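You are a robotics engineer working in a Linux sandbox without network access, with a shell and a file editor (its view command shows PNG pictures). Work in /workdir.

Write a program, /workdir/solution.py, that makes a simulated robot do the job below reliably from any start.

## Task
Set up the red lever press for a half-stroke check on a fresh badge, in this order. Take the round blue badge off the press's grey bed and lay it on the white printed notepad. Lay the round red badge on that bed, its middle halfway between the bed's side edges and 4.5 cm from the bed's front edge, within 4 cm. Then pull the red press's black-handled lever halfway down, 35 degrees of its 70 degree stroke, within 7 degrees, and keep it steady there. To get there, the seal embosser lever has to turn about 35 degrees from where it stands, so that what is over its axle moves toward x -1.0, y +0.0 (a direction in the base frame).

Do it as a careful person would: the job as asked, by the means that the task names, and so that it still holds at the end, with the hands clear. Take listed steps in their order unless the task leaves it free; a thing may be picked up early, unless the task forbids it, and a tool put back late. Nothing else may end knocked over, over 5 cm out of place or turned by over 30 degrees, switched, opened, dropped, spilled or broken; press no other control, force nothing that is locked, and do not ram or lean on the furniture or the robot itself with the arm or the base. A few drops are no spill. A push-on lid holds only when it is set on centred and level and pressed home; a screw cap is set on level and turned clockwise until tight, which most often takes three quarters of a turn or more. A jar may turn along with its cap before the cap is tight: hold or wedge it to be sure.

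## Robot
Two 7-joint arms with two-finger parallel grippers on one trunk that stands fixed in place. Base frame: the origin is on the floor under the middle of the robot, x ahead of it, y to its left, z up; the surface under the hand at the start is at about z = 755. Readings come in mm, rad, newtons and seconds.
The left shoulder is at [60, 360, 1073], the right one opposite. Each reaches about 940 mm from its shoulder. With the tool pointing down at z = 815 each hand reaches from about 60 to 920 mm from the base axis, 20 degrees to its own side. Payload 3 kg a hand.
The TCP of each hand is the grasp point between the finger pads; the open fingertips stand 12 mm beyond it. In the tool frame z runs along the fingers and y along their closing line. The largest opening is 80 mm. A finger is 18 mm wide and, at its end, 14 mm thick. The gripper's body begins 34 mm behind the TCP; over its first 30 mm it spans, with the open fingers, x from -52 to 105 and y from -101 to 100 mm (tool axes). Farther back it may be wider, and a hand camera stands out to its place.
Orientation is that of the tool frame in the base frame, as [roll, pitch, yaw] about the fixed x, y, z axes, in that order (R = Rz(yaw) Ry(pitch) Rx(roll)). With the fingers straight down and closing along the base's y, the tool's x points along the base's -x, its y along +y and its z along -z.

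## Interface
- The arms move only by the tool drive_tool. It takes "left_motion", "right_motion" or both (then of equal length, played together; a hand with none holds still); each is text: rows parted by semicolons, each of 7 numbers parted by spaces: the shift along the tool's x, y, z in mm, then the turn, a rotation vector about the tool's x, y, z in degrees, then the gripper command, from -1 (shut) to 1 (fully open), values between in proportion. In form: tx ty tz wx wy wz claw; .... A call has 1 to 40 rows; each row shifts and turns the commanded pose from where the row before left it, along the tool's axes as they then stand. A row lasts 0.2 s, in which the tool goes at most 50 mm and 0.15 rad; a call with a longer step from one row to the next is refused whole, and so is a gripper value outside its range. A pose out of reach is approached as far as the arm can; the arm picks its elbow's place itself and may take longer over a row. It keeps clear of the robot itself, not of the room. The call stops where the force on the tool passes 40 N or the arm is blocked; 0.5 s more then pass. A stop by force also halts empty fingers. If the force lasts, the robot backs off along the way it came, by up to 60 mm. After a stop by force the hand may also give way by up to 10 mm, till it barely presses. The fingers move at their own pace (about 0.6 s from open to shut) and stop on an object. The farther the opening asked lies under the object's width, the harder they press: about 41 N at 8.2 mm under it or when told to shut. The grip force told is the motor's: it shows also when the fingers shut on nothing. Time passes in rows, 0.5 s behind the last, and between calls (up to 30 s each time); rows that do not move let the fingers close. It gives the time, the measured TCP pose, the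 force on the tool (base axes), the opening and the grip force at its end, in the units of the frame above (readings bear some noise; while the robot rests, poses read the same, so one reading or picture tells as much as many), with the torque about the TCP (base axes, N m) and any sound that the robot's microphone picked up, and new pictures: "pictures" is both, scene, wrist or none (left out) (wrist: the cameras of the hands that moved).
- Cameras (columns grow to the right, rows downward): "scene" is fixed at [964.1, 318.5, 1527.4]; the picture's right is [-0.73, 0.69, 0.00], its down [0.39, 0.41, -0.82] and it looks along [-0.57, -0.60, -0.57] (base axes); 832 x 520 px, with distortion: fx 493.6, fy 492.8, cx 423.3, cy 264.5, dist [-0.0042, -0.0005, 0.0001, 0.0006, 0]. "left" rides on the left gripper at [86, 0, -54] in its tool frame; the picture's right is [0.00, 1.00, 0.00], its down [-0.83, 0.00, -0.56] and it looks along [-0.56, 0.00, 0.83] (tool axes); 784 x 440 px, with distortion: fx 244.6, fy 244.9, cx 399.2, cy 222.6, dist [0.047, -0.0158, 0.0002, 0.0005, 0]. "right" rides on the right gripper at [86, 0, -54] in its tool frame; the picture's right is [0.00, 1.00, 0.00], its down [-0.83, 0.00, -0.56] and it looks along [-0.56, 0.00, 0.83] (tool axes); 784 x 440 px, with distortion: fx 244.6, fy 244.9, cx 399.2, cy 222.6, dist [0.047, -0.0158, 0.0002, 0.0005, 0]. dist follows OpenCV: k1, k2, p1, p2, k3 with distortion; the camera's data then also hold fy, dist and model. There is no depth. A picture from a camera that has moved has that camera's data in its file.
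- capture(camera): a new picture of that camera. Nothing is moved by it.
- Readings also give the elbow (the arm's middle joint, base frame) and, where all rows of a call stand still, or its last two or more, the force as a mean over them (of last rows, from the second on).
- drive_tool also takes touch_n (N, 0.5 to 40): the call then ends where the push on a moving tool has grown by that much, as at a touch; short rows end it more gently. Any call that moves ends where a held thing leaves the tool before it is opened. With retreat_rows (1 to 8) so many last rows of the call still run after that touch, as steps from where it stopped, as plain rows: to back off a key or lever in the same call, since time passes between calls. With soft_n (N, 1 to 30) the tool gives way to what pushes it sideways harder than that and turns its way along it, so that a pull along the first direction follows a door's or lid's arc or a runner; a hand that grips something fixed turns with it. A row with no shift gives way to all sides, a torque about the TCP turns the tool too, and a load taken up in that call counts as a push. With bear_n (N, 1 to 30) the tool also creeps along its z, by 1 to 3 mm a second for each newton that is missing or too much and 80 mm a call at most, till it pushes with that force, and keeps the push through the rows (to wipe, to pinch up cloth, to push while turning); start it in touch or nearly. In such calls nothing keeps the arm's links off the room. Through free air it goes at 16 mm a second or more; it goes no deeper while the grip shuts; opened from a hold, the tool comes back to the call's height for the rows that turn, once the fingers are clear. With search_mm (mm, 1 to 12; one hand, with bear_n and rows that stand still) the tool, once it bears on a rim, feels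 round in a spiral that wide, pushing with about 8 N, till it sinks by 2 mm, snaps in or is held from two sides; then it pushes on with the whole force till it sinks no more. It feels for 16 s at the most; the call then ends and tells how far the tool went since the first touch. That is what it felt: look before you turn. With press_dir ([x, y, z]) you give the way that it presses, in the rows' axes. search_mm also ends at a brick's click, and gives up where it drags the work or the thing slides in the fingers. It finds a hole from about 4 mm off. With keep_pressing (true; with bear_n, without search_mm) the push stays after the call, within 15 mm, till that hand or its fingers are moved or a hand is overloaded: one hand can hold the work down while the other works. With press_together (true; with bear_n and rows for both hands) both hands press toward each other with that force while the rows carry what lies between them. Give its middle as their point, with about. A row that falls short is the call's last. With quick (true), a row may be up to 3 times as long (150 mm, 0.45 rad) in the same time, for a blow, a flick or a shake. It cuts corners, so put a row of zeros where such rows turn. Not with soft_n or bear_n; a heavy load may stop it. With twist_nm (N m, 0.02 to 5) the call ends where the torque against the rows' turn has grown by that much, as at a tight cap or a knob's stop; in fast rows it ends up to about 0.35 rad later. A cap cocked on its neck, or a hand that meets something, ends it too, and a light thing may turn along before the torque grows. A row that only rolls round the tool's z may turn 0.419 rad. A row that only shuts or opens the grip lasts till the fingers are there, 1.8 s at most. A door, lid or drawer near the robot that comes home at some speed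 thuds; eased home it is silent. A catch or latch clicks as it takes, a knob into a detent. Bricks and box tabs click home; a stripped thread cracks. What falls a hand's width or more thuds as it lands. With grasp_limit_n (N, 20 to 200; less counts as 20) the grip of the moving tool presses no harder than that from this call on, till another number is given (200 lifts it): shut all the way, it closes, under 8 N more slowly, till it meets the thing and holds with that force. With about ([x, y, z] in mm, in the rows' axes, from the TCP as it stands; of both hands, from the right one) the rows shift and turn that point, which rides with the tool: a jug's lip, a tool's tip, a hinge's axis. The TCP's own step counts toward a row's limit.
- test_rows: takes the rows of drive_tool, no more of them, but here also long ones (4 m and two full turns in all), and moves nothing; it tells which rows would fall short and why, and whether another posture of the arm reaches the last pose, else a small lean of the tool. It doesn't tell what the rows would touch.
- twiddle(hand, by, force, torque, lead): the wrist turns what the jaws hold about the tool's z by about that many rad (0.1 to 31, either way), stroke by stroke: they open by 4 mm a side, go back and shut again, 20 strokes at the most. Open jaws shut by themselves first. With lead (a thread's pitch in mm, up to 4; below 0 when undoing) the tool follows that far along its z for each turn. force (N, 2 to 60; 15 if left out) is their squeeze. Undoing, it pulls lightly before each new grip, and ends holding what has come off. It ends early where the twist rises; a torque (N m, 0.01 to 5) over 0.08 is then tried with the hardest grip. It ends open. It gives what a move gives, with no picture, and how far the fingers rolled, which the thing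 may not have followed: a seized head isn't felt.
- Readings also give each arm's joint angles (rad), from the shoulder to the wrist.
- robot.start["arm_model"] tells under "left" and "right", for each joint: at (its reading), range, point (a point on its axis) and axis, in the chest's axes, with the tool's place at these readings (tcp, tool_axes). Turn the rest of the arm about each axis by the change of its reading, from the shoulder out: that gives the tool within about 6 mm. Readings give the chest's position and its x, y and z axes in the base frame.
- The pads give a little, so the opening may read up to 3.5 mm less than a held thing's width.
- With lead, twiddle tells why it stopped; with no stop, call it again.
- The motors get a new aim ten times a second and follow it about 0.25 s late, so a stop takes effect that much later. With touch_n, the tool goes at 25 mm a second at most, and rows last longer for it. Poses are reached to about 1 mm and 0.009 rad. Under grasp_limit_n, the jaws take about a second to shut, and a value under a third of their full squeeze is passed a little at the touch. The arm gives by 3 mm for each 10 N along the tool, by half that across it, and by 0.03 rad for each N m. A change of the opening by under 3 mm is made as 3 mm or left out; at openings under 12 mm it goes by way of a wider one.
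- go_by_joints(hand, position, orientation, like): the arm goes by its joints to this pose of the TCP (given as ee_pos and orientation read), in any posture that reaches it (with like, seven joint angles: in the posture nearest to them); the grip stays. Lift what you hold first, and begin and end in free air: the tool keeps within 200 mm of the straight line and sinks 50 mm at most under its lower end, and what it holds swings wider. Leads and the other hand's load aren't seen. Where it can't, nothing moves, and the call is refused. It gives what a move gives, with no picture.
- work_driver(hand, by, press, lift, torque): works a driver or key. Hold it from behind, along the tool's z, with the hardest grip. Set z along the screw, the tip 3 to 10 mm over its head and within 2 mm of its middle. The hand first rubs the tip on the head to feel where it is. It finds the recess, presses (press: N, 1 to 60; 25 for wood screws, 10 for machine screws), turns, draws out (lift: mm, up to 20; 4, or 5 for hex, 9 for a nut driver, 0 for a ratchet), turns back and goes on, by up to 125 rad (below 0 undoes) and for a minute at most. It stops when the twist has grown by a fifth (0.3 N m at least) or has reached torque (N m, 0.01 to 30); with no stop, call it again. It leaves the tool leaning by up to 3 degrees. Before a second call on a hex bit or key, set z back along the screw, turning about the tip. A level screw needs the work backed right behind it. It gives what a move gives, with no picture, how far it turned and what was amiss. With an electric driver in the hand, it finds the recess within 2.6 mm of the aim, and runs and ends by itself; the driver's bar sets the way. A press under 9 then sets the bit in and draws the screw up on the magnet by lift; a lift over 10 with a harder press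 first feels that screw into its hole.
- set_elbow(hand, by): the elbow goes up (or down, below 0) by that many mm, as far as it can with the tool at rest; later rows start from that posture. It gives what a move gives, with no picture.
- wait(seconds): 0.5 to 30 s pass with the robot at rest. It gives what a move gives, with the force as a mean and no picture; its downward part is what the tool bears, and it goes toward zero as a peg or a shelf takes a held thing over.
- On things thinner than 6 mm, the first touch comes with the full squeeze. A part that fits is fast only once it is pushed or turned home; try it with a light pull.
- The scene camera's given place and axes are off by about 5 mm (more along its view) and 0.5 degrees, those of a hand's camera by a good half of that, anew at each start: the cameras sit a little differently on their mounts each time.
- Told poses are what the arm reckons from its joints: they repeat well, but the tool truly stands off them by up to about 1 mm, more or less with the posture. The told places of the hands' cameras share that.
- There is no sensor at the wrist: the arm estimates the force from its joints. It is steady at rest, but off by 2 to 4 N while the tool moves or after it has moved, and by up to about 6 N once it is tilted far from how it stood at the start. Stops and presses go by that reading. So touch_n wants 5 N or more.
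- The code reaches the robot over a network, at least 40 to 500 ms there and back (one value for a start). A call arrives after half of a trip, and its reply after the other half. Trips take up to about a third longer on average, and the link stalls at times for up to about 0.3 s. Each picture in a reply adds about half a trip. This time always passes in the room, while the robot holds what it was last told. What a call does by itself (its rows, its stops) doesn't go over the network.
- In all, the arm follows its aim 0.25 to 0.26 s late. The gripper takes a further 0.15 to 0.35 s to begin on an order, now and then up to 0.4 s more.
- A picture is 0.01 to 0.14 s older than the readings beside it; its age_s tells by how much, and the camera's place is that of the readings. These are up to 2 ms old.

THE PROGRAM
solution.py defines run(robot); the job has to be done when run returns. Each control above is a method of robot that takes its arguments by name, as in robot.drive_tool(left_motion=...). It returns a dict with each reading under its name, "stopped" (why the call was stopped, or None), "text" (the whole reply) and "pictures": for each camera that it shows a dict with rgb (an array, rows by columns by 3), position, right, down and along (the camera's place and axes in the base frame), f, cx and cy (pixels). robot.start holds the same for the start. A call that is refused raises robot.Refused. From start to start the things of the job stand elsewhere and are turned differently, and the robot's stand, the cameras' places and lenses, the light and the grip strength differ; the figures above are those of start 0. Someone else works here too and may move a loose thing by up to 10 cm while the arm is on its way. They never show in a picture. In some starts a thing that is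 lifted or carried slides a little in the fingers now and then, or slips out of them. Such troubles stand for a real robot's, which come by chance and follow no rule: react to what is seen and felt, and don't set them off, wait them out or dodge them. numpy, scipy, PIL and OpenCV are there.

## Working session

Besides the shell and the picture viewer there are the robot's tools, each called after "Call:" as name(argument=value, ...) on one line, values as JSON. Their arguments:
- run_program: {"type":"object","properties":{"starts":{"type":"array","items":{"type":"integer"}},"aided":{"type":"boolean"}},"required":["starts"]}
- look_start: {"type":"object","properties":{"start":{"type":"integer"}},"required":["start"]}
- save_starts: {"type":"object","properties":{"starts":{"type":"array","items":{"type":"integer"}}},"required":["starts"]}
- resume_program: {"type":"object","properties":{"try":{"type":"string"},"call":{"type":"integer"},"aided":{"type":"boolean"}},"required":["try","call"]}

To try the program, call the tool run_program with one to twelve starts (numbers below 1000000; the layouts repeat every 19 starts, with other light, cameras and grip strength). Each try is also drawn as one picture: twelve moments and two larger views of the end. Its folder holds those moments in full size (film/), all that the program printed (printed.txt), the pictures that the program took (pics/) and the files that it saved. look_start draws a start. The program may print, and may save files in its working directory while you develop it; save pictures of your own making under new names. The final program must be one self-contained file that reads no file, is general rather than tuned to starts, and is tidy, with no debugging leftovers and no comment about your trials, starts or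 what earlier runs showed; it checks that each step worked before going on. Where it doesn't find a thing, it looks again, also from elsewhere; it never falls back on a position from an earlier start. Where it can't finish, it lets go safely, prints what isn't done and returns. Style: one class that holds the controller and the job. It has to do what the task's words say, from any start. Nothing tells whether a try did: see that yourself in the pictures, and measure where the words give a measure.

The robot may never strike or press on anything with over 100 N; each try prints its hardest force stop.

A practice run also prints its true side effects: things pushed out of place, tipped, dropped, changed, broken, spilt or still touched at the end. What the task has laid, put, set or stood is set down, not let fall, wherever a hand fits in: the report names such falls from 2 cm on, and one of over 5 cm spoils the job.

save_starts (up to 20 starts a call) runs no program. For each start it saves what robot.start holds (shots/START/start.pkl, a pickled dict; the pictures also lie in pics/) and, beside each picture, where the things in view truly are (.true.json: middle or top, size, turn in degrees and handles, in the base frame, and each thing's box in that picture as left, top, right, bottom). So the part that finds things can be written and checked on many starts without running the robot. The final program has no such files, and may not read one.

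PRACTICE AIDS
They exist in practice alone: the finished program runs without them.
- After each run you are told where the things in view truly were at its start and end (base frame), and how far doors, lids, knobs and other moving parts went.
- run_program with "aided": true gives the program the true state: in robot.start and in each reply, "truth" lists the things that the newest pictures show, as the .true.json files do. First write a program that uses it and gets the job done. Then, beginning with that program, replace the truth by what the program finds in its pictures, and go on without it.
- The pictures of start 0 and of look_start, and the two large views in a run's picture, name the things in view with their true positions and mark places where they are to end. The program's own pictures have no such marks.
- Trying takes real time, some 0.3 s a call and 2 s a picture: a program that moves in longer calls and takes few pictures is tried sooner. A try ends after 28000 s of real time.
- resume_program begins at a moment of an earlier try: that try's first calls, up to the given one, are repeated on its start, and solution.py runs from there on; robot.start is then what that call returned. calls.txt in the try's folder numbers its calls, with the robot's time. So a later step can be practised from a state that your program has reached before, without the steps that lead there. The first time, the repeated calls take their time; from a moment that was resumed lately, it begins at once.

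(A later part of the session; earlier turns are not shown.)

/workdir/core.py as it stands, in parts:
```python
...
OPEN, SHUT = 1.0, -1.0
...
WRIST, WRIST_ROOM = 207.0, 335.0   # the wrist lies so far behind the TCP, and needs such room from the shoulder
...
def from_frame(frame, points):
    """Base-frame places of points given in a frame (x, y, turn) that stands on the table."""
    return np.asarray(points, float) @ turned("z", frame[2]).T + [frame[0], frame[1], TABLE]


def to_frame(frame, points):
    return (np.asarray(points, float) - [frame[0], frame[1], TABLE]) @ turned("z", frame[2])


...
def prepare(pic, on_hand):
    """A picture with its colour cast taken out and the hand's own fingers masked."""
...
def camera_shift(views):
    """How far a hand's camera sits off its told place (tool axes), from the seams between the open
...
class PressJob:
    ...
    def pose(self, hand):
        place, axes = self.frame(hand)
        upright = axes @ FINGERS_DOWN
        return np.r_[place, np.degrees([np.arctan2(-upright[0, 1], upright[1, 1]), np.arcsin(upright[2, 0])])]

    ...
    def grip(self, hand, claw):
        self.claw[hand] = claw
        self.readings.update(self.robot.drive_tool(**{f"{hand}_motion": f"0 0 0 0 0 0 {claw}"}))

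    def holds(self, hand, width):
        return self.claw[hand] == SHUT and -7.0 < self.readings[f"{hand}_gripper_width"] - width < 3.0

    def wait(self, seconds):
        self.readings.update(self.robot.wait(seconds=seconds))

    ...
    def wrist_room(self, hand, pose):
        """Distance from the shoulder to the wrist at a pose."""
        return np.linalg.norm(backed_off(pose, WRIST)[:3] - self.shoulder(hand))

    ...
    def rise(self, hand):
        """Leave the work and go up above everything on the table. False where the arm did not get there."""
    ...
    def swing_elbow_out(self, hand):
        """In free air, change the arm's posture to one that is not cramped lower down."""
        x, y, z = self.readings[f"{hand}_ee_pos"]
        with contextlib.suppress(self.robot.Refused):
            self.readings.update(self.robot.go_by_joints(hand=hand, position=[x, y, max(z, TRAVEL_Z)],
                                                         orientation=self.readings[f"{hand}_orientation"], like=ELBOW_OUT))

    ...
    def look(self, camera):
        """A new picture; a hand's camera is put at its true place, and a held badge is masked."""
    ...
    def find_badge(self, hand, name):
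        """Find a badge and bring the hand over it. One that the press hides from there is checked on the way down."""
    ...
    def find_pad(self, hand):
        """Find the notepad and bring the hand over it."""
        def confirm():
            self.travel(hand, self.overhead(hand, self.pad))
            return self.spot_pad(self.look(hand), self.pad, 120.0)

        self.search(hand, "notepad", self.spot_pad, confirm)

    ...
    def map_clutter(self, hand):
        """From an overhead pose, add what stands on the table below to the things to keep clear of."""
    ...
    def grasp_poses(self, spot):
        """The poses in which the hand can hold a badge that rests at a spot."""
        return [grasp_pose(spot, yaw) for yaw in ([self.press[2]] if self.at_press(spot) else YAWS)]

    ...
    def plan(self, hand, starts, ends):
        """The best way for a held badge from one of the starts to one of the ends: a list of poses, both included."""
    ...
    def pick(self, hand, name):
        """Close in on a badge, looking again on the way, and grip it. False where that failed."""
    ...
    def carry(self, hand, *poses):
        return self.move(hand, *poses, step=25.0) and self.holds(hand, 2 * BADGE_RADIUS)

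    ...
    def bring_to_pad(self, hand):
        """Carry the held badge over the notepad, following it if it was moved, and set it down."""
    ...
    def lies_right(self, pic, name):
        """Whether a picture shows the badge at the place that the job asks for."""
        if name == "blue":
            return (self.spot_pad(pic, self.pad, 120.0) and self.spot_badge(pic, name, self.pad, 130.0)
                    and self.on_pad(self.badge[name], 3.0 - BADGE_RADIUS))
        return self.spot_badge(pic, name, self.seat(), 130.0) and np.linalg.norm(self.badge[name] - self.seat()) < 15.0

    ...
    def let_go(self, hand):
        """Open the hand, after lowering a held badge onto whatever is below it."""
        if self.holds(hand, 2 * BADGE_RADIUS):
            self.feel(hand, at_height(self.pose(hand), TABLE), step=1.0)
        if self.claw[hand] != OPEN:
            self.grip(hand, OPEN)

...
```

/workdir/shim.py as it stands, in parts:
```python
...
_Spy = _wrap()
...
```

```bash
cd /workdir && grep -v "look(" runs/047_start5846/log.txt | cut -c1-200; head -3 runs/033_start45678/calls.txt; cat runs/033_start45678/printed.txt; ls runs | grep 45678; cat brief.py | head -40
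```

```text
#1 capture right
    fit_pad -> ([461.4, -372.7, 126.0],0.90) cpu 1.6
#2 t56.4 r n5 [] p[446.8, -372.2, 1205.1] F[-0.3, 0.9, -1.8] w80.0 q[-1.98, 0.72, 2.29, 2.08, -0.43, 1.78, 0.45] 
#3 capture right
    fit_pad -> ([463.0, -371.6, 126.0],0.90) cpu 0.2
  search(right,notepad,fn,fn) -> None  cpu 1.9
#4 capture right
#5 t58.2 r n3 [] p[446.1, -292.6, 1205.0] F[-0.7, 0.7, -1.7] w80.0 q[-1.9, 0.63, 2.34, 2.08, -0.33, 1.72, 0.56] 
#6 capture right
#7 t59.7 r n4 [] p[377.0, -372.6, 1204.6] F[0.7, 1.4, -2.1] w80.0 q[-2.09, 0.92, 2.45, 2.25, -0.43, 1.84, 0.55] 
#8 capture right
#9 capture right
  spot_badge({..},blue,[520.0, -120.0, 755.0],480.00) -> True [508.3, -323.2, 755.0] cpu 0.2
#10 t62.7 r n6 [] p[493.5, -323.0, 1204.5] F[-1.1, -0.6, -0.6] w80.0 q[-1.82, 0.54, 2.17, 1.95, -0.35, 1.72, 0.45] 
#11 capture right
  spot_badge({..},blue,[508.3, -323.2, 755.0],120.00) -> True [507.4, -323.7, 755.0] cpu 0.0
  search(right,..,()) -> None  cpu 0.3
#12 t64.4 r n0 ['joints'] p[493.3, -322.9, 1205.0] F[-0.3, 0.1, -2.0] w80.0 q[-1.45, 0.93, 2.09, 1.91, -0.64, 1.91, 0.75] 
  in_reach[546.8, -149.7, 808.9, -0.2, 15.0] -> True  cpu 0.0
  plan(right) -> [504, -324, 15] [504, -324, 15] [546, -275, 0] [547, -150, 0] [547, -150, 0]  cpu 1.7
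#14 t69.0 r n11 [] p[471.6, -332.5, 894.8] F[1.3, -0.2, 0.9] w80.0 q[-1.75, 1.27, 1.58, 2.7, -1.61, 1.1, 0.73] 
#15 capture right
  spot_badge({..},blue,[507.4, -323.7, 755.0],130.00) -> True [507.3, -322.6, 758.9] cpu 0.1
#16 t70.1 r n1 [] p[472.2, -333.7, 894.0] F[0.9, -0.3, 1.0] w80.0 q[-1.75, 1.27, 1.58, 2.7, -1.61, 1.1, 0.73] 
#17 capture right
  spot_badge({..},blue,[507.4, -323.7, 755.0],130.00) -> True [507.9, -322.3, 758.4] cpu 0.1
  in_reach[546.8, -149.7, 808.9, -0.2, 15.0] -> True  cpu 0.0
  plan(right) -> [505, -324, 30] [505, -324, 30] [546, -275, 0] [547, -150, 0] [547, -150, 0]  cpu 1.7
#19 t73.4 r n3 [] p[476.0, -341.0, 898.7] F[0.6, -0.1, -0.2] w80.0 q[-1.78, 1.29, 1.58, 2.68, -1.54, 1.08, 0.4] 
#20 capture right
  spot_badge({..},blue,[507.9, -322.3, 758.4],130.00) -> True [507.5, -322.3, 758.6] cpu 0.1
#21 t74.9 r n3 [] p[494.6, -329.1, 814.8] F[0.2, 0.7, 1.0] w80.0 q[-1.61, 1.34, 1.32, 2.58, -1.78, 1.0, 0.48] 
#22 capture right
  spot_badge({..},blue,[507.9, -322.3, 758.4],130.00) -> True [507.2, -322.0, 759.2] cpu 0.1
#23 t76.4 r n3 [] p[505.3, -322.9, 789.3] F[1.0, -0.3, 0.8] w80.0 q[-1.54, 1.36, 1.25, 2.52, -1.85, 0.98, 0.52] 
#24 t78.9 r n9 ['touch_n'] p[504.0, -324.3, 776.8] F[-0.4, 0.0, 0.2] w80.0 q[-1.54, 1.38, 1.22, 2.51, -1.88, 0.97, 0.52] 
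#25 t81.3 r n20 ['touch_n'] p[503.9, -324.8, 774.5] F[-0.6, -0.1, -0.5] w80.0 q[-1.53, 1.37, 1.21, 2.51, -1.89, 0.97, 0.52] STOP stopped in row 9 (right hand): the force on the tool changed by as much
#26 t82.1 r n1 [] p[504.9, -322.8, 775.0] F[-0.3, -0.3, -0.1] w80.0 q[-1.52, 1.38, 1.22, 2.5, -1.87, 0.97, 0.51] 
#27 t84.0 r n1 [] p[504.9, -322.8, 775.1] F[-0.4, -0.5, -0.2] w55.9 q[-1.52, 1.38, 1.22, 2.5, -1.87, 0.97, 0.51] 
  close_on(right,[504.6, -323.5, 773.1, 30.0, 15.0]) -> True  cpu 0.0
  pick(right,blue) -> True  cpu 3.9
  in_reach[460.3, -373.1, 1205.0, 30.0, 0.0] -> True  cpu 0.0
  plan(right) -> [505, -323, 30] [505, -323, 30] [460, -373, 30] [460, -373, 30]  cpu 0.1
#29 t86.5 r n8 [] p[460.0, -372.9, 820.6] F[-0.8, -0.5, 0.5] w55.9 q[-1.82, 1.29, 1.33, 2.68, -1.76, 0.96, 0.37] 
#30 capture right
    fit_pad -> ([464.6, -370.4, 126.0],0.60) cpu 0.2
#31 t88.2 r n3 [] p[460.8, -373.5, 787.1] F[1.0, -1.4, -0.3] w55.9 q[-1.77, 1.31, 1.22, 2.64, -1.86, 0.94, 0.39] 
#32 t89.9 r n5 ['touch_n'] p[460.3, -372.7, 780.8] F[1.0, -0.2, 0.4] w55.9 q[-1.76, 1.32, 1.2, 2.64, -1.88, 0.93, 0.4] 
#33 t92.6 r n24 ['touch_n'] p[459.6, -372.6, 777.3] F[0.5, 0.2, 0.1] w55.8 q[-1.76, 1.32, 1.19, 2.63, -1.9, 0.92, 0.41] STOP stopped in row 11 (right hand): the force on the tool changed by as much as
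#34 t93.8 r n1 [] p[459.9, -373.4, 777.3] F[0.7, 0.4, -0.2] w79.8 q[-1.76, 1.32, 1.19, 2.63, -1.9, 0.92, 0.41] 
#35 t95.9 r n7 [] p[459.8, -372.8, 906.7] F[-0.5, 0.5, -0.6] w79.8 q[-1.75, 1.18, 1.66, 2.6, -1.29, 1.28, 0.3] 
  set_down(right,[460.3, -373.1, 774.9, 30.0, 15.0]) -> True  cpu 0.0
#36 capture right
    fit_pad -> ([464.6, -370.4, 126.0],0.93) cpu 0.2
  spot_badge({..},blue,[464.6, -370.4, 126.0],130.00) -> True [465.6, -371.3, 761.0] cpu 0.0
  lies_right({..},blue) -> True  cpu 0.2
#37 t99.1 r n11 [] p[460.5, -373.4, 1205.7] F[0.6, 0.1, -0.6] w79.8 q[-1.74, 1.07, 2.28, 2.15, -0.75, 1.78, 0.18] 
#38 t101.5 r n9 [] p[381.0, -580.4, 1244.0] F[0.6, 0.4, 0.3] w79.8 q[-2.14, 1.2, 2.35, 2.05, -0.81, 1.99, 0.24] 
1 3.2 s drive_tool
2 3.3 s capture
3 5.3 s drive_tool
(-30, 62) [([-31.0, 64.0, 8.0], 8)]
   seen [-29.  63.   0.] False pad [ 458. -423.   63.]
   pick failed [([-27.0, 61.0, 8.0], 8)] [ 398.  -430.3  812.1  135.1   15.1]
   seen [-29.  64.   0.] False pad [ 458. -423.   63.]
   picked [([-25.0, 64.0, 8.0], 8)] [ 389.6 -416.4  775.3  134.8   14.9]
(80, 10) [([-25.0, 66.0, 8.0], 7)]
   seen [-25.  68.   0.] False pad [ 457. -425.   63.]
   pick failed [([-23.0, 66.0, 8.0], 7)] [ 394.4 -426.4  812.4  135.4   15.2]
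   seen [-25.  68.   0.] False pad [ 457. -425.   63.]
   picked [([-24.0, 68.0, 7.0], 7)] [ 390.9 -420.6  775.6  135.    15. ]
(-72, 0) [([-26.0, 68.0, 7.0], 7)]
   seen [-29.  70.   0.] False pad [ 457. -425.   63.]
   picked [([-26.0, 67.0, 8.0], 7)] [ 382.9 -415.6  770.   134.7   15. ]
(-76, 54) [([-81.0, 45.0, 8.0], 8)]
   seen [-84.  47.   0.] False pad [ 457. -425.   63.]
   picked [([-79.0, 45.0, 8.0], 8)] [ 381.4 -470.8  776.  -105.    14.8]
(60, 70) [([59.0, 69.0, 7.0], 7)]
   seen [56. 72.  0.] False pad [ 457. -425.   63.]
   picked [([60.0, 69.0, 7.0], 7)] [ 418.1 -334.8  770.1  -44.6   14.6]
(110, 40) [([107.0, 35.0, 4.0], 0)]
   seen [105.  38.   0.] False pad [ 457. -425.   63.]
   picked [([107.0, 38.0, 4.0], 0)] [ 469.8 -315.7  770.2   59.9   14.9]
(0, 85) [([2.0, 86.0, 4.0], 0)]
   seen [-2. 88.  0.] False pad [ 457. -425.   63.]
   picked [([0.0, 86.0, 4.0], 0)] [ 383.  -388.   769.6  134.8   14.8]
(10, -62) [([9.0, -66.0, 8.0], 8)]
   seen [  6. -65.   0.] False pad [ 457. -425.   63.]
   picked [([9.0, -70.0, 8.0], 8)] [ 516.1 -440.6  775.5  -45.1   14.9]
True True [([-5.0, -6.0, 10.0], 0)]
029_start45678
030_start45678
031_start45678
032_start45678
033_start45678
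034_start45678
import sys,re
# brief view of a log: truth changes that are not due to carrying, results of steps, stops
for f in sys.argv[1:]:
    print('==',f); last=''; w={'l':80,'r':80}; out=[]
    for l in open(f+'/log.txt'):
        l=l.rstrip()
        m=re.match(r'#(\d+) t(\S+) (\w) n\d+ \[.*?\] p(\[.*?\]) F(\[.*?\]) w(\S+)',l)
        if m:
            last=f'#{m[1]}{m[3]}'; old=w[m[3]]; w[m[3]]=float(m[6])
            if 'STOP' in l and 'changed by' not in l: out.append(f'{last} '+l[l.index('STOP'):][:90])
            if old<70 and w[m[3]]<70 and abs(old-w[m[3]])>1: out.append(f'{last} width {old}->{w[m[3]]}')
            continue
        if l.startswith('#'): last=l.split()[0]; continue
        s=re.sub(r' *cpu.*','',l.strip()).replace('.0','').replace('{..},','')
        if s.startswith('TRUTH'):
            if min(w.values())>70 or 'pad' in s or not s.endswith(('tilt 0','tilt 1')): out.append(last+' '+s.replace(' badge blank','').replace(' of statements',''))
        elif s.startswith(('draw_out','pull','TEST')) or ('False' in s and not s.startswith('in_reach')): out.append(s[:90])
        elif s.startswith(('pick','set_down')): out.append(s.split('(')[0])
    print(' | '.join(out))
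```

```bash
cd /workdir && head -5 runs/033_start45678/log.txt | cut -c1-200; sed -n 25,40p runs/033_start45678/calls.txt; for r in 029 030 031 032 034; do echo $r; sed -n 28,34p runs/${r}_start45678/calls.txt | tr '\n' ';'; echo; done
```

```text
  TRUTH blue badge blank [496.0, -150.0, 799.0] tilt 0
  TRUTH pad of statements [462.0, -422.0, 758.0] tilt 0
  TRUTH red badge blank [389.0, 187.0, 759.0] tilt 0
  in_reach[392.4, -422.4, 1205.0, 75.0, 0.0] -> True  cpu 0.0
  plan(right) -> [493, -150, 0] [493, -150, 0] [493, -275, 0] [392, -422, 75] [392, -422, 75]  cpu 0.3
25 33.6 s capture
26 35.2 s drive_tool
27 37.4 s drive_tool
28 40.3 s drive_tool
29 41.1 s drive_tool
30 42.8 s drive_tool
31 43.1 s test_rows
32 48.7 s drive_tool
33 49.9 s drive_tool
34 53.2 s drive_tool
35 54.9 s wait
36 55.1 s capture
37 60.4 s drive_tool
38 60.5 s capture
39 60.8 s capture
40 62.1 s drive_tool
029
28 40.3 s drive_tool;29 41.1 s drive_tool;30 42.8 s drive_tool;31 44.8 s test_rows;32 48.5 s drive_tool;33 50.1 s drive_tool;34 53.5 s drive_tool;
030
28 40.3 s drive_tool;29 41.1 s drive_tool;30 42.8 s drive_tool;31 44.2 s test_rows;32 47.6 s drive_tool;33 48.8 s drive_tool;34 52.2 s drive_tool;
031
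28 40.3 s drive_tool;29 41.1 s drive_tool;30 42.8 s drive_tool;31 43.4 s test_rows;32 47.6 s drive_tool;33 48.8 s drive_tool;34 52.2 s drive_tool;
032
28 40.3 s drive_tool;29 41.1 s drive_tool;30 42.8 s drive_tool;31 42.9 s test_rows;32 50.7 s drive_tool;33 51.9 s drive_tool;34 55.3 s drive_tool;
034
28 36.0 s drive_tool;29 36.1 s capture;30 37.4 s drive_tool;31 37.5 s capture;32 40.9 s drive_tool;33 46.7 s drive_tool;34 47.5 s drive_tool;
```

```bash
cd /workdir && grep -m3 camera_shift runs/03*_start45678/log.txt; cat > hpad.txt <<'EOF'

DROPS = [(-30, 62), (80, 10), (-72, 0), (-76, 54), (60, 70), (-20, -58), (-60, 58), (10, -62)]

def run(robot):
    j = PressJob(_Spy(robot))
    j.press = np.array([455.0, -150.0, 0.0]); j.pad = np.array([462.0, -422.0, 62.0]); j.claw['right'] = SHUT
    j.shift['right'] = np.array(SHIFT)
    hand = 'right'
    def tr():
        return [(to_frame(j.pad, t['centre']).round().tolist(), t['tilt']) for t in j.readings['truth'] if t['name'] == 'blue badge blank']
    try:
        for (x, y) in DROPS:
            if j.holds(hand, 58):
                spot = from_frame(j.pad, (x, y, 0.0))
                *way, pose = j.plan(hand, [j.pose(hand)], j.grasp_poses(spot))
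                j.carry(hand, *way[1:])
                j.grip(hand, OPEN)
            j.rise(hand); j.wait(1.0)
            print((x, y), tr())
            j.retrying = True
            for attempt in range(5):
                j.find_pad(hand)
                if not len(j.clutter): j.map_clutter(hand)
                j.find_badge(hand, 'blue')
                print('   seen', to_frame(j.pad, j.badge['blue']).round(), j.leaning is not None, 'pad', j.pad.round())
                if j.wrist_room(hand, j.pose(hand)) < 2 * WRIST_ROOM and j.rise(hand): j.swing_elbow_out(hand)
                if j.pick(hand, 'blue'):
                    print('   picked', tr(), j.pose(hand).round(1)); break
                print('   pick failed', tr(), j.pose(hand).round(1)); j.let_go(hand); j.rise(hand)
            else:
                break
        print(j.bring_to_pad(hand), j.lies_right(j.look(hand), 'blue'), tr())
    finally:
        open('log.txt', 'w').write('\n'.join(_LOG) + '\n')
EOF
```

```text
(no output)
```

```bash
cd /workdir && ls runs/0{29,30,31,32,33,34}_start45678 | head -60; grep -l camera_shift runs/*45678*/log.txt; python3 - <<'EOF'
import json,glob,numpy as np
from PIL import Image
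import core
print(sorted(glob.glob('runs/029_start45678/pics/*'))[:14])
EOF
```

```text
runs/029_start45678:
calls.txt
film
film.png
pics
printed.txt
solution.py

runs/030_start45678:
calls.txt
film
film.png
log.txt
pics
printed.txt
solution.py

runs/031_start45678:
calls.txt
film
film.png
log.txt
pics
printed.txt
solution.py

runs/032_start45678:
calls.txt
film
film.png
log.txt
pics
printed.txt
solution.py

runs/033_start45678:
calls.txt
film
film.png
log.txt
pics
printed.txt
solution.py

runs/034_start45678:
calls.txt
film
film.png
pics
printed.txt
solution.py
['runs/029_start45678/pics/000_left.json', 'runs/029_start45678/pics/000_left.png', 'runs/029_start45678/pics/000_right.json', 'runs/029_start45678/pics/000_right.png', 'runs/029_start45678/pics/000_scene.json', 'runs/029_start45678/pics/000_scene.png', 'runs/029_start45678/pics/002_left.json', 'runs/029_start45678/pics/002_left.png', 'runs/029_start45678/pics/005_right.json', 'runs/029_start45678/pics/005_right.png', 'runs/029_start45678/pics/006_right.json', 'runs/029_start45678/pics/006_right.png', 'runs/029_start45678/pics/008_right.json', 'runs/029_start45678/pics/008_right.png']
```

```bash
cd /workdir && python3 - <<'EOF'
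import json,glob,numpy as np
from PIL import Image
import core
def load(p):
    d=json.load(open(p+'.json')); 
    print({k:v for k,v in d.items() if k not in('dist',)})
    d['rgb']=np.array(Image.open(p+'.png').convert('RGB'))
    return d
views=[]
for p in ('runs/029_start45678/pics/000_right','runs/029_start45678/pics/005_right'):
    d=load(p)
    right=np.array(d['right']);down=np.array(d['down']);along=np.array(d['along'])
    C=np.array([[0,1,0],[-0.829,0,-0.559],[-0.559,0,0.829]]) # rows in tool axes
    R=np.array([right,down,along]).T@C
    place=np.array(d['position'])-R@np.array([86,0,-54.])
    print(place.round(1),R.round(3))
    views.append((core.prepare(d,True),place,R))
print(core.camera_shift(views))
EOF
```

```text
{'position': [384.2, -479.2, 1294.9], 'right': [-0.0002, 1.0, -0.0004], 'down': [0.8277, 0.0004, 0.5612], 'along': [0.5612, -0.0002, -0.8277], 'f': 244.6, 'cx': 399.2, 'cy': 222.6, 'fy': 244.9, 'model': 'radial', 'age_s': 0.023}
[ 470.3 -479.2 1241.1] [[-1.    -0.     0.003]
 [-0.     1.    -0.   ]
 [-0.003 -0.    -1.   ]]
{'position': [293.8, -579.6, 1298.8], 'right': [-0.0003, 1.0, -0.0006], 'down': [0.8275, 0.0006, 0.5614], 'along': [0.5614, -0.0003, -0.8276], 'f': 244.6, 'cx': 399.2, 'cy': 222.6, 'fy': 244.9, 'model': 'radial', 'age_s': 0.028}
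[ 379.9 -579.6 1245. ] [[-1.    -0.     0.003]
 [-0.     1.    -0.001]
 [-0.003 -0.001 -1.   ]]
[-1.5 -1.8 -0.6]
```

```bash
cd /workdir && sed -i 's/np.array(SHIFT)/np.array([-1.5, -1.8, -0.6])/' hpad.txt && cat core.py shim.py hpad.txt > solution.py
```

```text
(no output)
```

Call:
resume_program(try="033_start45678", call=30, aided=true)

```text
start 45678: the program crashed; ended at 463 s after 259 calls; force stops 1, the hardest at 53 N; side effects: none; picture: runs/048_start45678/film.png
truly, at the start (base frame, mm): blue badge blank middle [496.0, -150.0, 799.0], turned -90.0 degrees; pad of statements middle [462.0, -422.0, 758.0], turned -28.0 degrees; red badge blank middle [389.0, 187.0, 759.0], turned -90.0 degrees; seal embosser bed top [541.0, -150.0, 795.0], turned -90.0 degrees; seal embosser lever middle [600.0, -204.0, 1010.0], turned to 0.0 degrees (shut 0.0, open 70.0); badge press lever middle [720.0, -354.0, 1013.0], turned to 0.0 degrees (shut 0.0, open 70.0); black binder clip middle [500.0, -615.0, 820.0], turned -30.0 degrees
truly, at the end (base frame, mm): blue badge blank middle [381.0, -443.0, 763.0], turned 117.0 degrees; pad of statements middle [464.0, -419.0, 758.0], turned -28.0 degrees; red badge blank middle [389.0, 187.0, 759.0], turned -90.0 degrees; seal embosser bed top [541.0, -150.0, 795.0], turned -90.0 degrees; seal embosser lever middle [600.0, -204.0, 1010.0], turned to 0.1 degrees (shut 0.0, open 70.0); badge press lever middle [720.0, -354.0, 1013.0], turned to 0.0 degrees (shut 0.0, open 70.0); seal embosser ram middle [580.0, -150.0, 837.0], slid to -1.0 (shut -1.0, open 31.0); seal embosser middle [570.0, -150.0, 838.0], turned -90.0 degrees; badge press middle [720.0, -290.0, 839.0], turned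 -90.0 degrees; black binder clip middle [500.0, -617.0, 820.0], turned -30.0 degrees; black fuser gear middle [400.0, -617.0, 817.0], turned -90.0 degrees
truly, parts that move: seal embosser lever turns from 0 (shut) to 70 (open) degrees: 0 at the start, 0 to 0.1 on the way, 0.1 at the end; badge press lever turns from 0 (shut) to 70 (open) degrees: 0 at the start, 0 to 0 on the way, 0 at the end; seal embosser ram slides from -1 (shut) to 31 (open) mm: -1 at the start, -1 to -1 on the way, -1 at the end; badge press ram slides from -1 (shut) to 31 (open) mm: -1 at the start, -1 to -1 on the way, -1 at the end; cream cabinet top drawer key turns from 0 (shut) to 90 (open) degrees: -0 at the start, -0 to -0 on the way, -0 at the end; cream cabinet top drawer slides from 0 (shut) to 285 (open) mm: 0 at the start, 0 to 0 on the way, 0 at the end
405.1 -495.8  775.5  -59.9   14.9]
   seen [-106.  -15.    0.] False pad [ 460. -422.   63.]
   pick failed [([-103.0, -15.0, 4.0], 0)] [ 422.  -514.6  781.7 -105.1   15.4]
   seen [-108.  -13.    0.] False pad [ 463. -421.   63.]
   pick failed [([-105.0, -13.0, 4.0], 0)] [ 430.6 -515.7  777.7  -74.9   14.6]
   seen [-108.  -13.    0.] False pad [ 463. -421.   63.]
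   picked [([-106.0, -7.0, 4.0], 0)] [ 421.9 -515.6  770.2 -105.2   14.9]
(-76, 54) [([-80.0, 54.0, 8.0], 8)]
   seen [-80.  52.   0.] False pad [ 461. -423.   63.]
   picked [([-78.0, 53.0, 8.0], 8)] [ 378.5 -464.   775.9 -104.7   15. ]
(60, 70) [([58.0, 70.0, 7.0], 7)]
   seen [52. 69.  0.] False pad [ 462. -421.   63.]
   picked [([56.0, 70.0, 7.0], 7)] [ 421.7 -337.2  770.2  -45.3   15.2]
(-20, -58) [([-22.0, -64.0, 8.0], 8)]
   seen [-22. -66.   0.] False pad [ 462. -421.   60.]
   picked [([-20.0, -69.0, 8.0], 8)] [ 507.  -466.8  775.4  -60.2   15.2]
(-60, 58) [([-59.0, 59.0, 8.0], 9)]
   seen [-62.  58.   0.] False pad [ 461. -422.   60.]
Traceback (most recent call last):
  File "solution.py", line 1069, in run
    if j.pick(hand, 'blue'):
       ~~~~~~^^^^^^^^^^^^^^
  File "solution.py", line 1011, in w
    t = time.process_time(); r = f(self, *a, **k)
                                 ~^^^^^^^^^^^^^^^
  File "solution.py", line 794, in pick
    if not (self.approach(hand, stop) and self.spot_badge(self.look(hand), name, spot, 130.0)):
            ~~~~~~~~~~~~~^^^^^^^^^^^^
  File "solution.py", line 747, in approach
    return self.move(hand, pose, step=step)
           ~~~~~~~~~^^^^^^^^^^^^^^^^^^^^^^^
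  File "solution.py", line 469, in move
    return self.follow(hand, between([self.pose(hand), *poses], step, 7.5, ease=True))
           ~~~~~~~~~~~^^^^^^^^^^^^^^^^^^^^^^^^^^^^^^^^^^^^^^^^^^^^^^^^^^^^^^^^^^^^^^^^
  File "solution.py", line 462, in follow
    reply = self.robot.drive_tool(**self.rows(hand, path[first:first + 40]), **options)
  File "solution.py", line 1023, in w
    s.n += 1; r = f(**k)
                  ~^^^^^
Refused: row 1 steps farther than a row can; nothing moved
```

```bash
cd /workdir && cat runs/048_start45678/printed.txt | head -40; grep -v "look(" runs/048_start45678/log.txt | tail -32 | cut -c1-220; echo; grep -n "STOP" runs/048_start45678/log.txt | grep -v "changed by" | cut -c1-300
```

```text
(-30, 62) [([84.0, 46.0, 8.0], 8)]
   seen [87. 43.  0.] False pad [ 459. -425.   63.]
   picked [([90.0, 43.0, 8.0], 8)] [ 459.5 -327.2  769.8   59.8   14.8]
(80, 10) [([88.0, 9.0, 8.0], 8)]
   seen [85.  8.  0.] False pad [ 459. -425.   63.]
   picked [([90.0, 10.0, 8.0], 8)] [ 488.2 -343.2  776.    44.9   14.9]
(-72, 0) [([-79.0, -0.0, 8.0], 8)]
   seen [-85.   2.   0.] False pad [ 461. -425.   63.]
   pick failed [([-95.0, 18.0, 4.0], 0)] [ 421.8 -491.8  779.5  -89.6   15. ]
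   seen [-100.   11.    0.] False pad [ 461. -423.   60.]
   pick failed [([-101.0, -19.0, 4.0], 0)] [ 405.1 -495.8  775.5  -59.9   14.9]
   seen [-106.  -15.    0.] False pad [ 460. -422.   63.]
   pick failed [([-103.0, -15.0, 4.0], 0)] [ 422.  -514.6  781.7 -105.1   15.4]
   seen [-108.  -13.    0.] False pad [ 463. -421.   63.]
   pick failed [([-105.0, -13.0, 4.0], 0)] [ 430.6 -515.7  777.7  -74.9   14.6]
   seen [-108.  -13.    0.] False pad [ 463. -421.   63.]
   picked [([-106.0, -7.0, 4.0], 0)] [ 421.9 -515.6  770.2 -105.2   14.9]
(-76, 54) [([-80.0, 54.0, 8.0], 8)]
   seen [-80.  52.   0.] False pad [ 461. -423.   63.]
   picked [([-78.0, 53.0, 8.0], 8)] [ 378.5 -464.   775.9 -104.7   15. ]
(60, 70) [([58.0, 70.0, 7.0], 7)]
   seen [52. 69.  0.] False pad [ 462. -421.   63.]
   picked [([56.0, 70.0, 7.0], 7)] [ 421.7 -337.2  770.2  -45.3   15.2]
(-20, -58) [([-22.0, -64.0, 8.0], 8)]
   seen [-22. -66.   0.] False pad [ 462. -421.   60.]
   picked [([-20.0, -69.0, 8.0], 8)] [ 507.  -466.8  775.4  -60.2   15.2]
(-60, 58) [([-59.0, 59.0, 8.0], 9)]
   seen [-62.  58.   0.] False pad [ 461. -422.   60.]
Traceback (most recent call last):
  File "solution.py", line 1069, in run
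    if j.pick(hand, 'blue'):
       ~~~~~~^^^^^^^^^^^^^^
  File "solution.py", line 1011, in w
    t = time.process_time(); r = f(self, *a, **k)
                                 ~^^^^^^^^^^^^^^^
  File "solution.py", line 794, in pick
#241 t431.1 r n8 ['touch_n'] p[507.1, -467.0, 777.9] F[-0.4, -1.0, 0.8] w80.0 q[-1.46, 0.87, 1.1, 2.44, -1.69, 0.85, 2.0] 
#242 t433.5 r n22 ['touch_n'] p[507.3, -466.6, 774.9] F[0.9, -1.0, -0.4] w80.0 q[-1.44, 0.87, 1.09, 2.43, -1.69, 0.86, 2.0] STOP stopped in row 9 (right hand): the force on the tool changed by as much as was asked; the c
  TRUTH blue badge blank [510.0, -471.0, 763.0] tilt 8
#243 t434.3 r n1 [] p[507.0, -467.3, 775.4] F[0.7, -1.2, -0.5] w80.0 q[-1.45, 0.87, 1.09, 2.44, -1.7, 0.85, 2.01] 
#244 t436.1 r n1 [] p[507.0, -466.8, 775.4] F[0.7, -1.1, -0.2] w56.0 q[-1.45, 0.87, 1.09, 2.44, -1.7, 0.85, 2.01] 
  TRUTH blue badge blank [511.0, -473.0, 763.0] tilt 8
  close_on(right,[507.2, -466.9, 772.9, -60.0, 15.0]) -> True  cpu 0.0
  pick(right,blue) -> True  cpu 6.5
  in_reach[399.7, -412.3, 1205.0, -120.0, 15.0] -> True  cpu 0.0
  plan(right) -> [507, -467, -60] [507, -467, -60] [383, -441, -120] [383, -441, -120]  cpu 1.1
#246 t441.3 r n15 [] p[383.4, -442.4, 820.9] F[0.4, -1.1, 1.1] w56.0 q[1.29, 0.22, -1.38, 2.87, -0.06, 0.34, 2.06] 
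  TRUTH blue badge blank [380.0, -448.0, 808.0] tilt 8
#247 t442.7 r n1 [] p[383.5, -442.4, 821.0] F[0.6, -1.2, 1.0] w80.0 q[1.29, 0.22, -1.38, 2.87, -0.07, 0.34, 2.06] 
  TRUTH blue badge blank [381.0, -443.0, 763.0] tilt 9
#248 t446.2 r n14 [] p[397.5, -418.5, 1205.1] F[-0.2, -1.2, 0.4] w80.0 q[2.16, 0.84, -2.49, 2.3, 0.21, 1.57, 1.58] 
#250 capture right
    fit_pad -> ([476.0, -662.0, 0.0],0.52) cpu 1.0
#251 capture left
    fit_pad -> ([462.2, -431.7, 63.0],0.88) cpu 1.0
#252 t455.7 r n26 [] p[447.3, -431.4, 1204.6] F[-1.1, -1.0, 0.6] w80.0 q[2.18, 0.5, -2.52, 2.09, 0.2, 1.66, -0.42] 
#253 capture right
    fit_pad -> ([461.0, -421.8, 60.0],0.92) cpu 0.1
  search(right,notepad,fn,fn) -> None  cpu 2.3
#254 capture right
  spot_badge({..},blue,[520.0, -120.0, 755.0],480.00) -> True [379.2, -446.3, 755.0] cpu 0.3
#255 t457.9 r n4 [] p[363.8, -446.6, 1205.1] F[-1.0, -0.1, -0.4] w80.0 q[2.13, 0.77, -2.61, 2.28, 0.24, 1.73, -0.63] 
#256 capture right
  spot_badge({..},blue,[379.2, -446.3, 755.0],120.00) -> True [379.8, -446.0, 755.0] cpu 0.0
  search(right,..,([415.0, -150.0, 1015.0, 0.0, 5.0])) -> None  cpu 0.4
#257 t462.3 r n0 ['joints'] p[470.8, -339.8, 1158.9] F[1.0, -2.1, 3.0] w80.0 q[1.14, 0.6, -1.02, 1.7, -0.49, 2.35, -2.37] STOP stopped (right hand): the arm was blocked (hand on something outside); the commanded pose is 
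  in_reach[495.9, -150.0, 808.9, 0.0, 15.0] -> True  cpu 0.0
  plan(right) -> [381, -443, -120] [381, -443, -120] [496, -275, 0] [496, -150, 0] [496, -150, 0]  cpu 0.4

6:#2 t47.7 r n24 [] p[438.4, -354.2, 820.8] F[-0.4, -1.2, -0.3] w0.0 q[-1.49, 0.53, 1.1, 2.74, -1.39, 0.23, 0.21] STOP stopped in row 17 (right hand): the held thing left the tool; the commanded pose is now the measured one
171:#88 t177.8 r n1 [] p[421.8, -491.8, 779.5] F[0.8, -1.3, -0.2] w0.0 q[-2.64, -0.38, 2.41, 2.76, -0.17, 0.06, 1.55] STOP stopped in row 1 (right hand): the force on the tool passed its limit at 53 N (the readings are from after the
382:#191 t355.1 r n12 [] p[428.3, -335.3, 819.6] F[-0.3, -0.7, 0.8] w40.0 q[-1.57, -0.65, 1.88, 2.62, 0.78, 0.74, 1.97] STOP stopped in row 12 (right hand): the held thing left the tool; the commanded pose is now the measured one
514:#257 t462.3 r n0 ['joints'] p[470.8, -339.8, 1158.9] F[1.0, -2.1, 3.0] w80.0 q[1.14, 0.6, -1.02, 1.7, -0.49, 2.35, -2.37] STOP stopped (right hand): the arm was blocked (hand on something outside); the commanded pose is now the measured 
```

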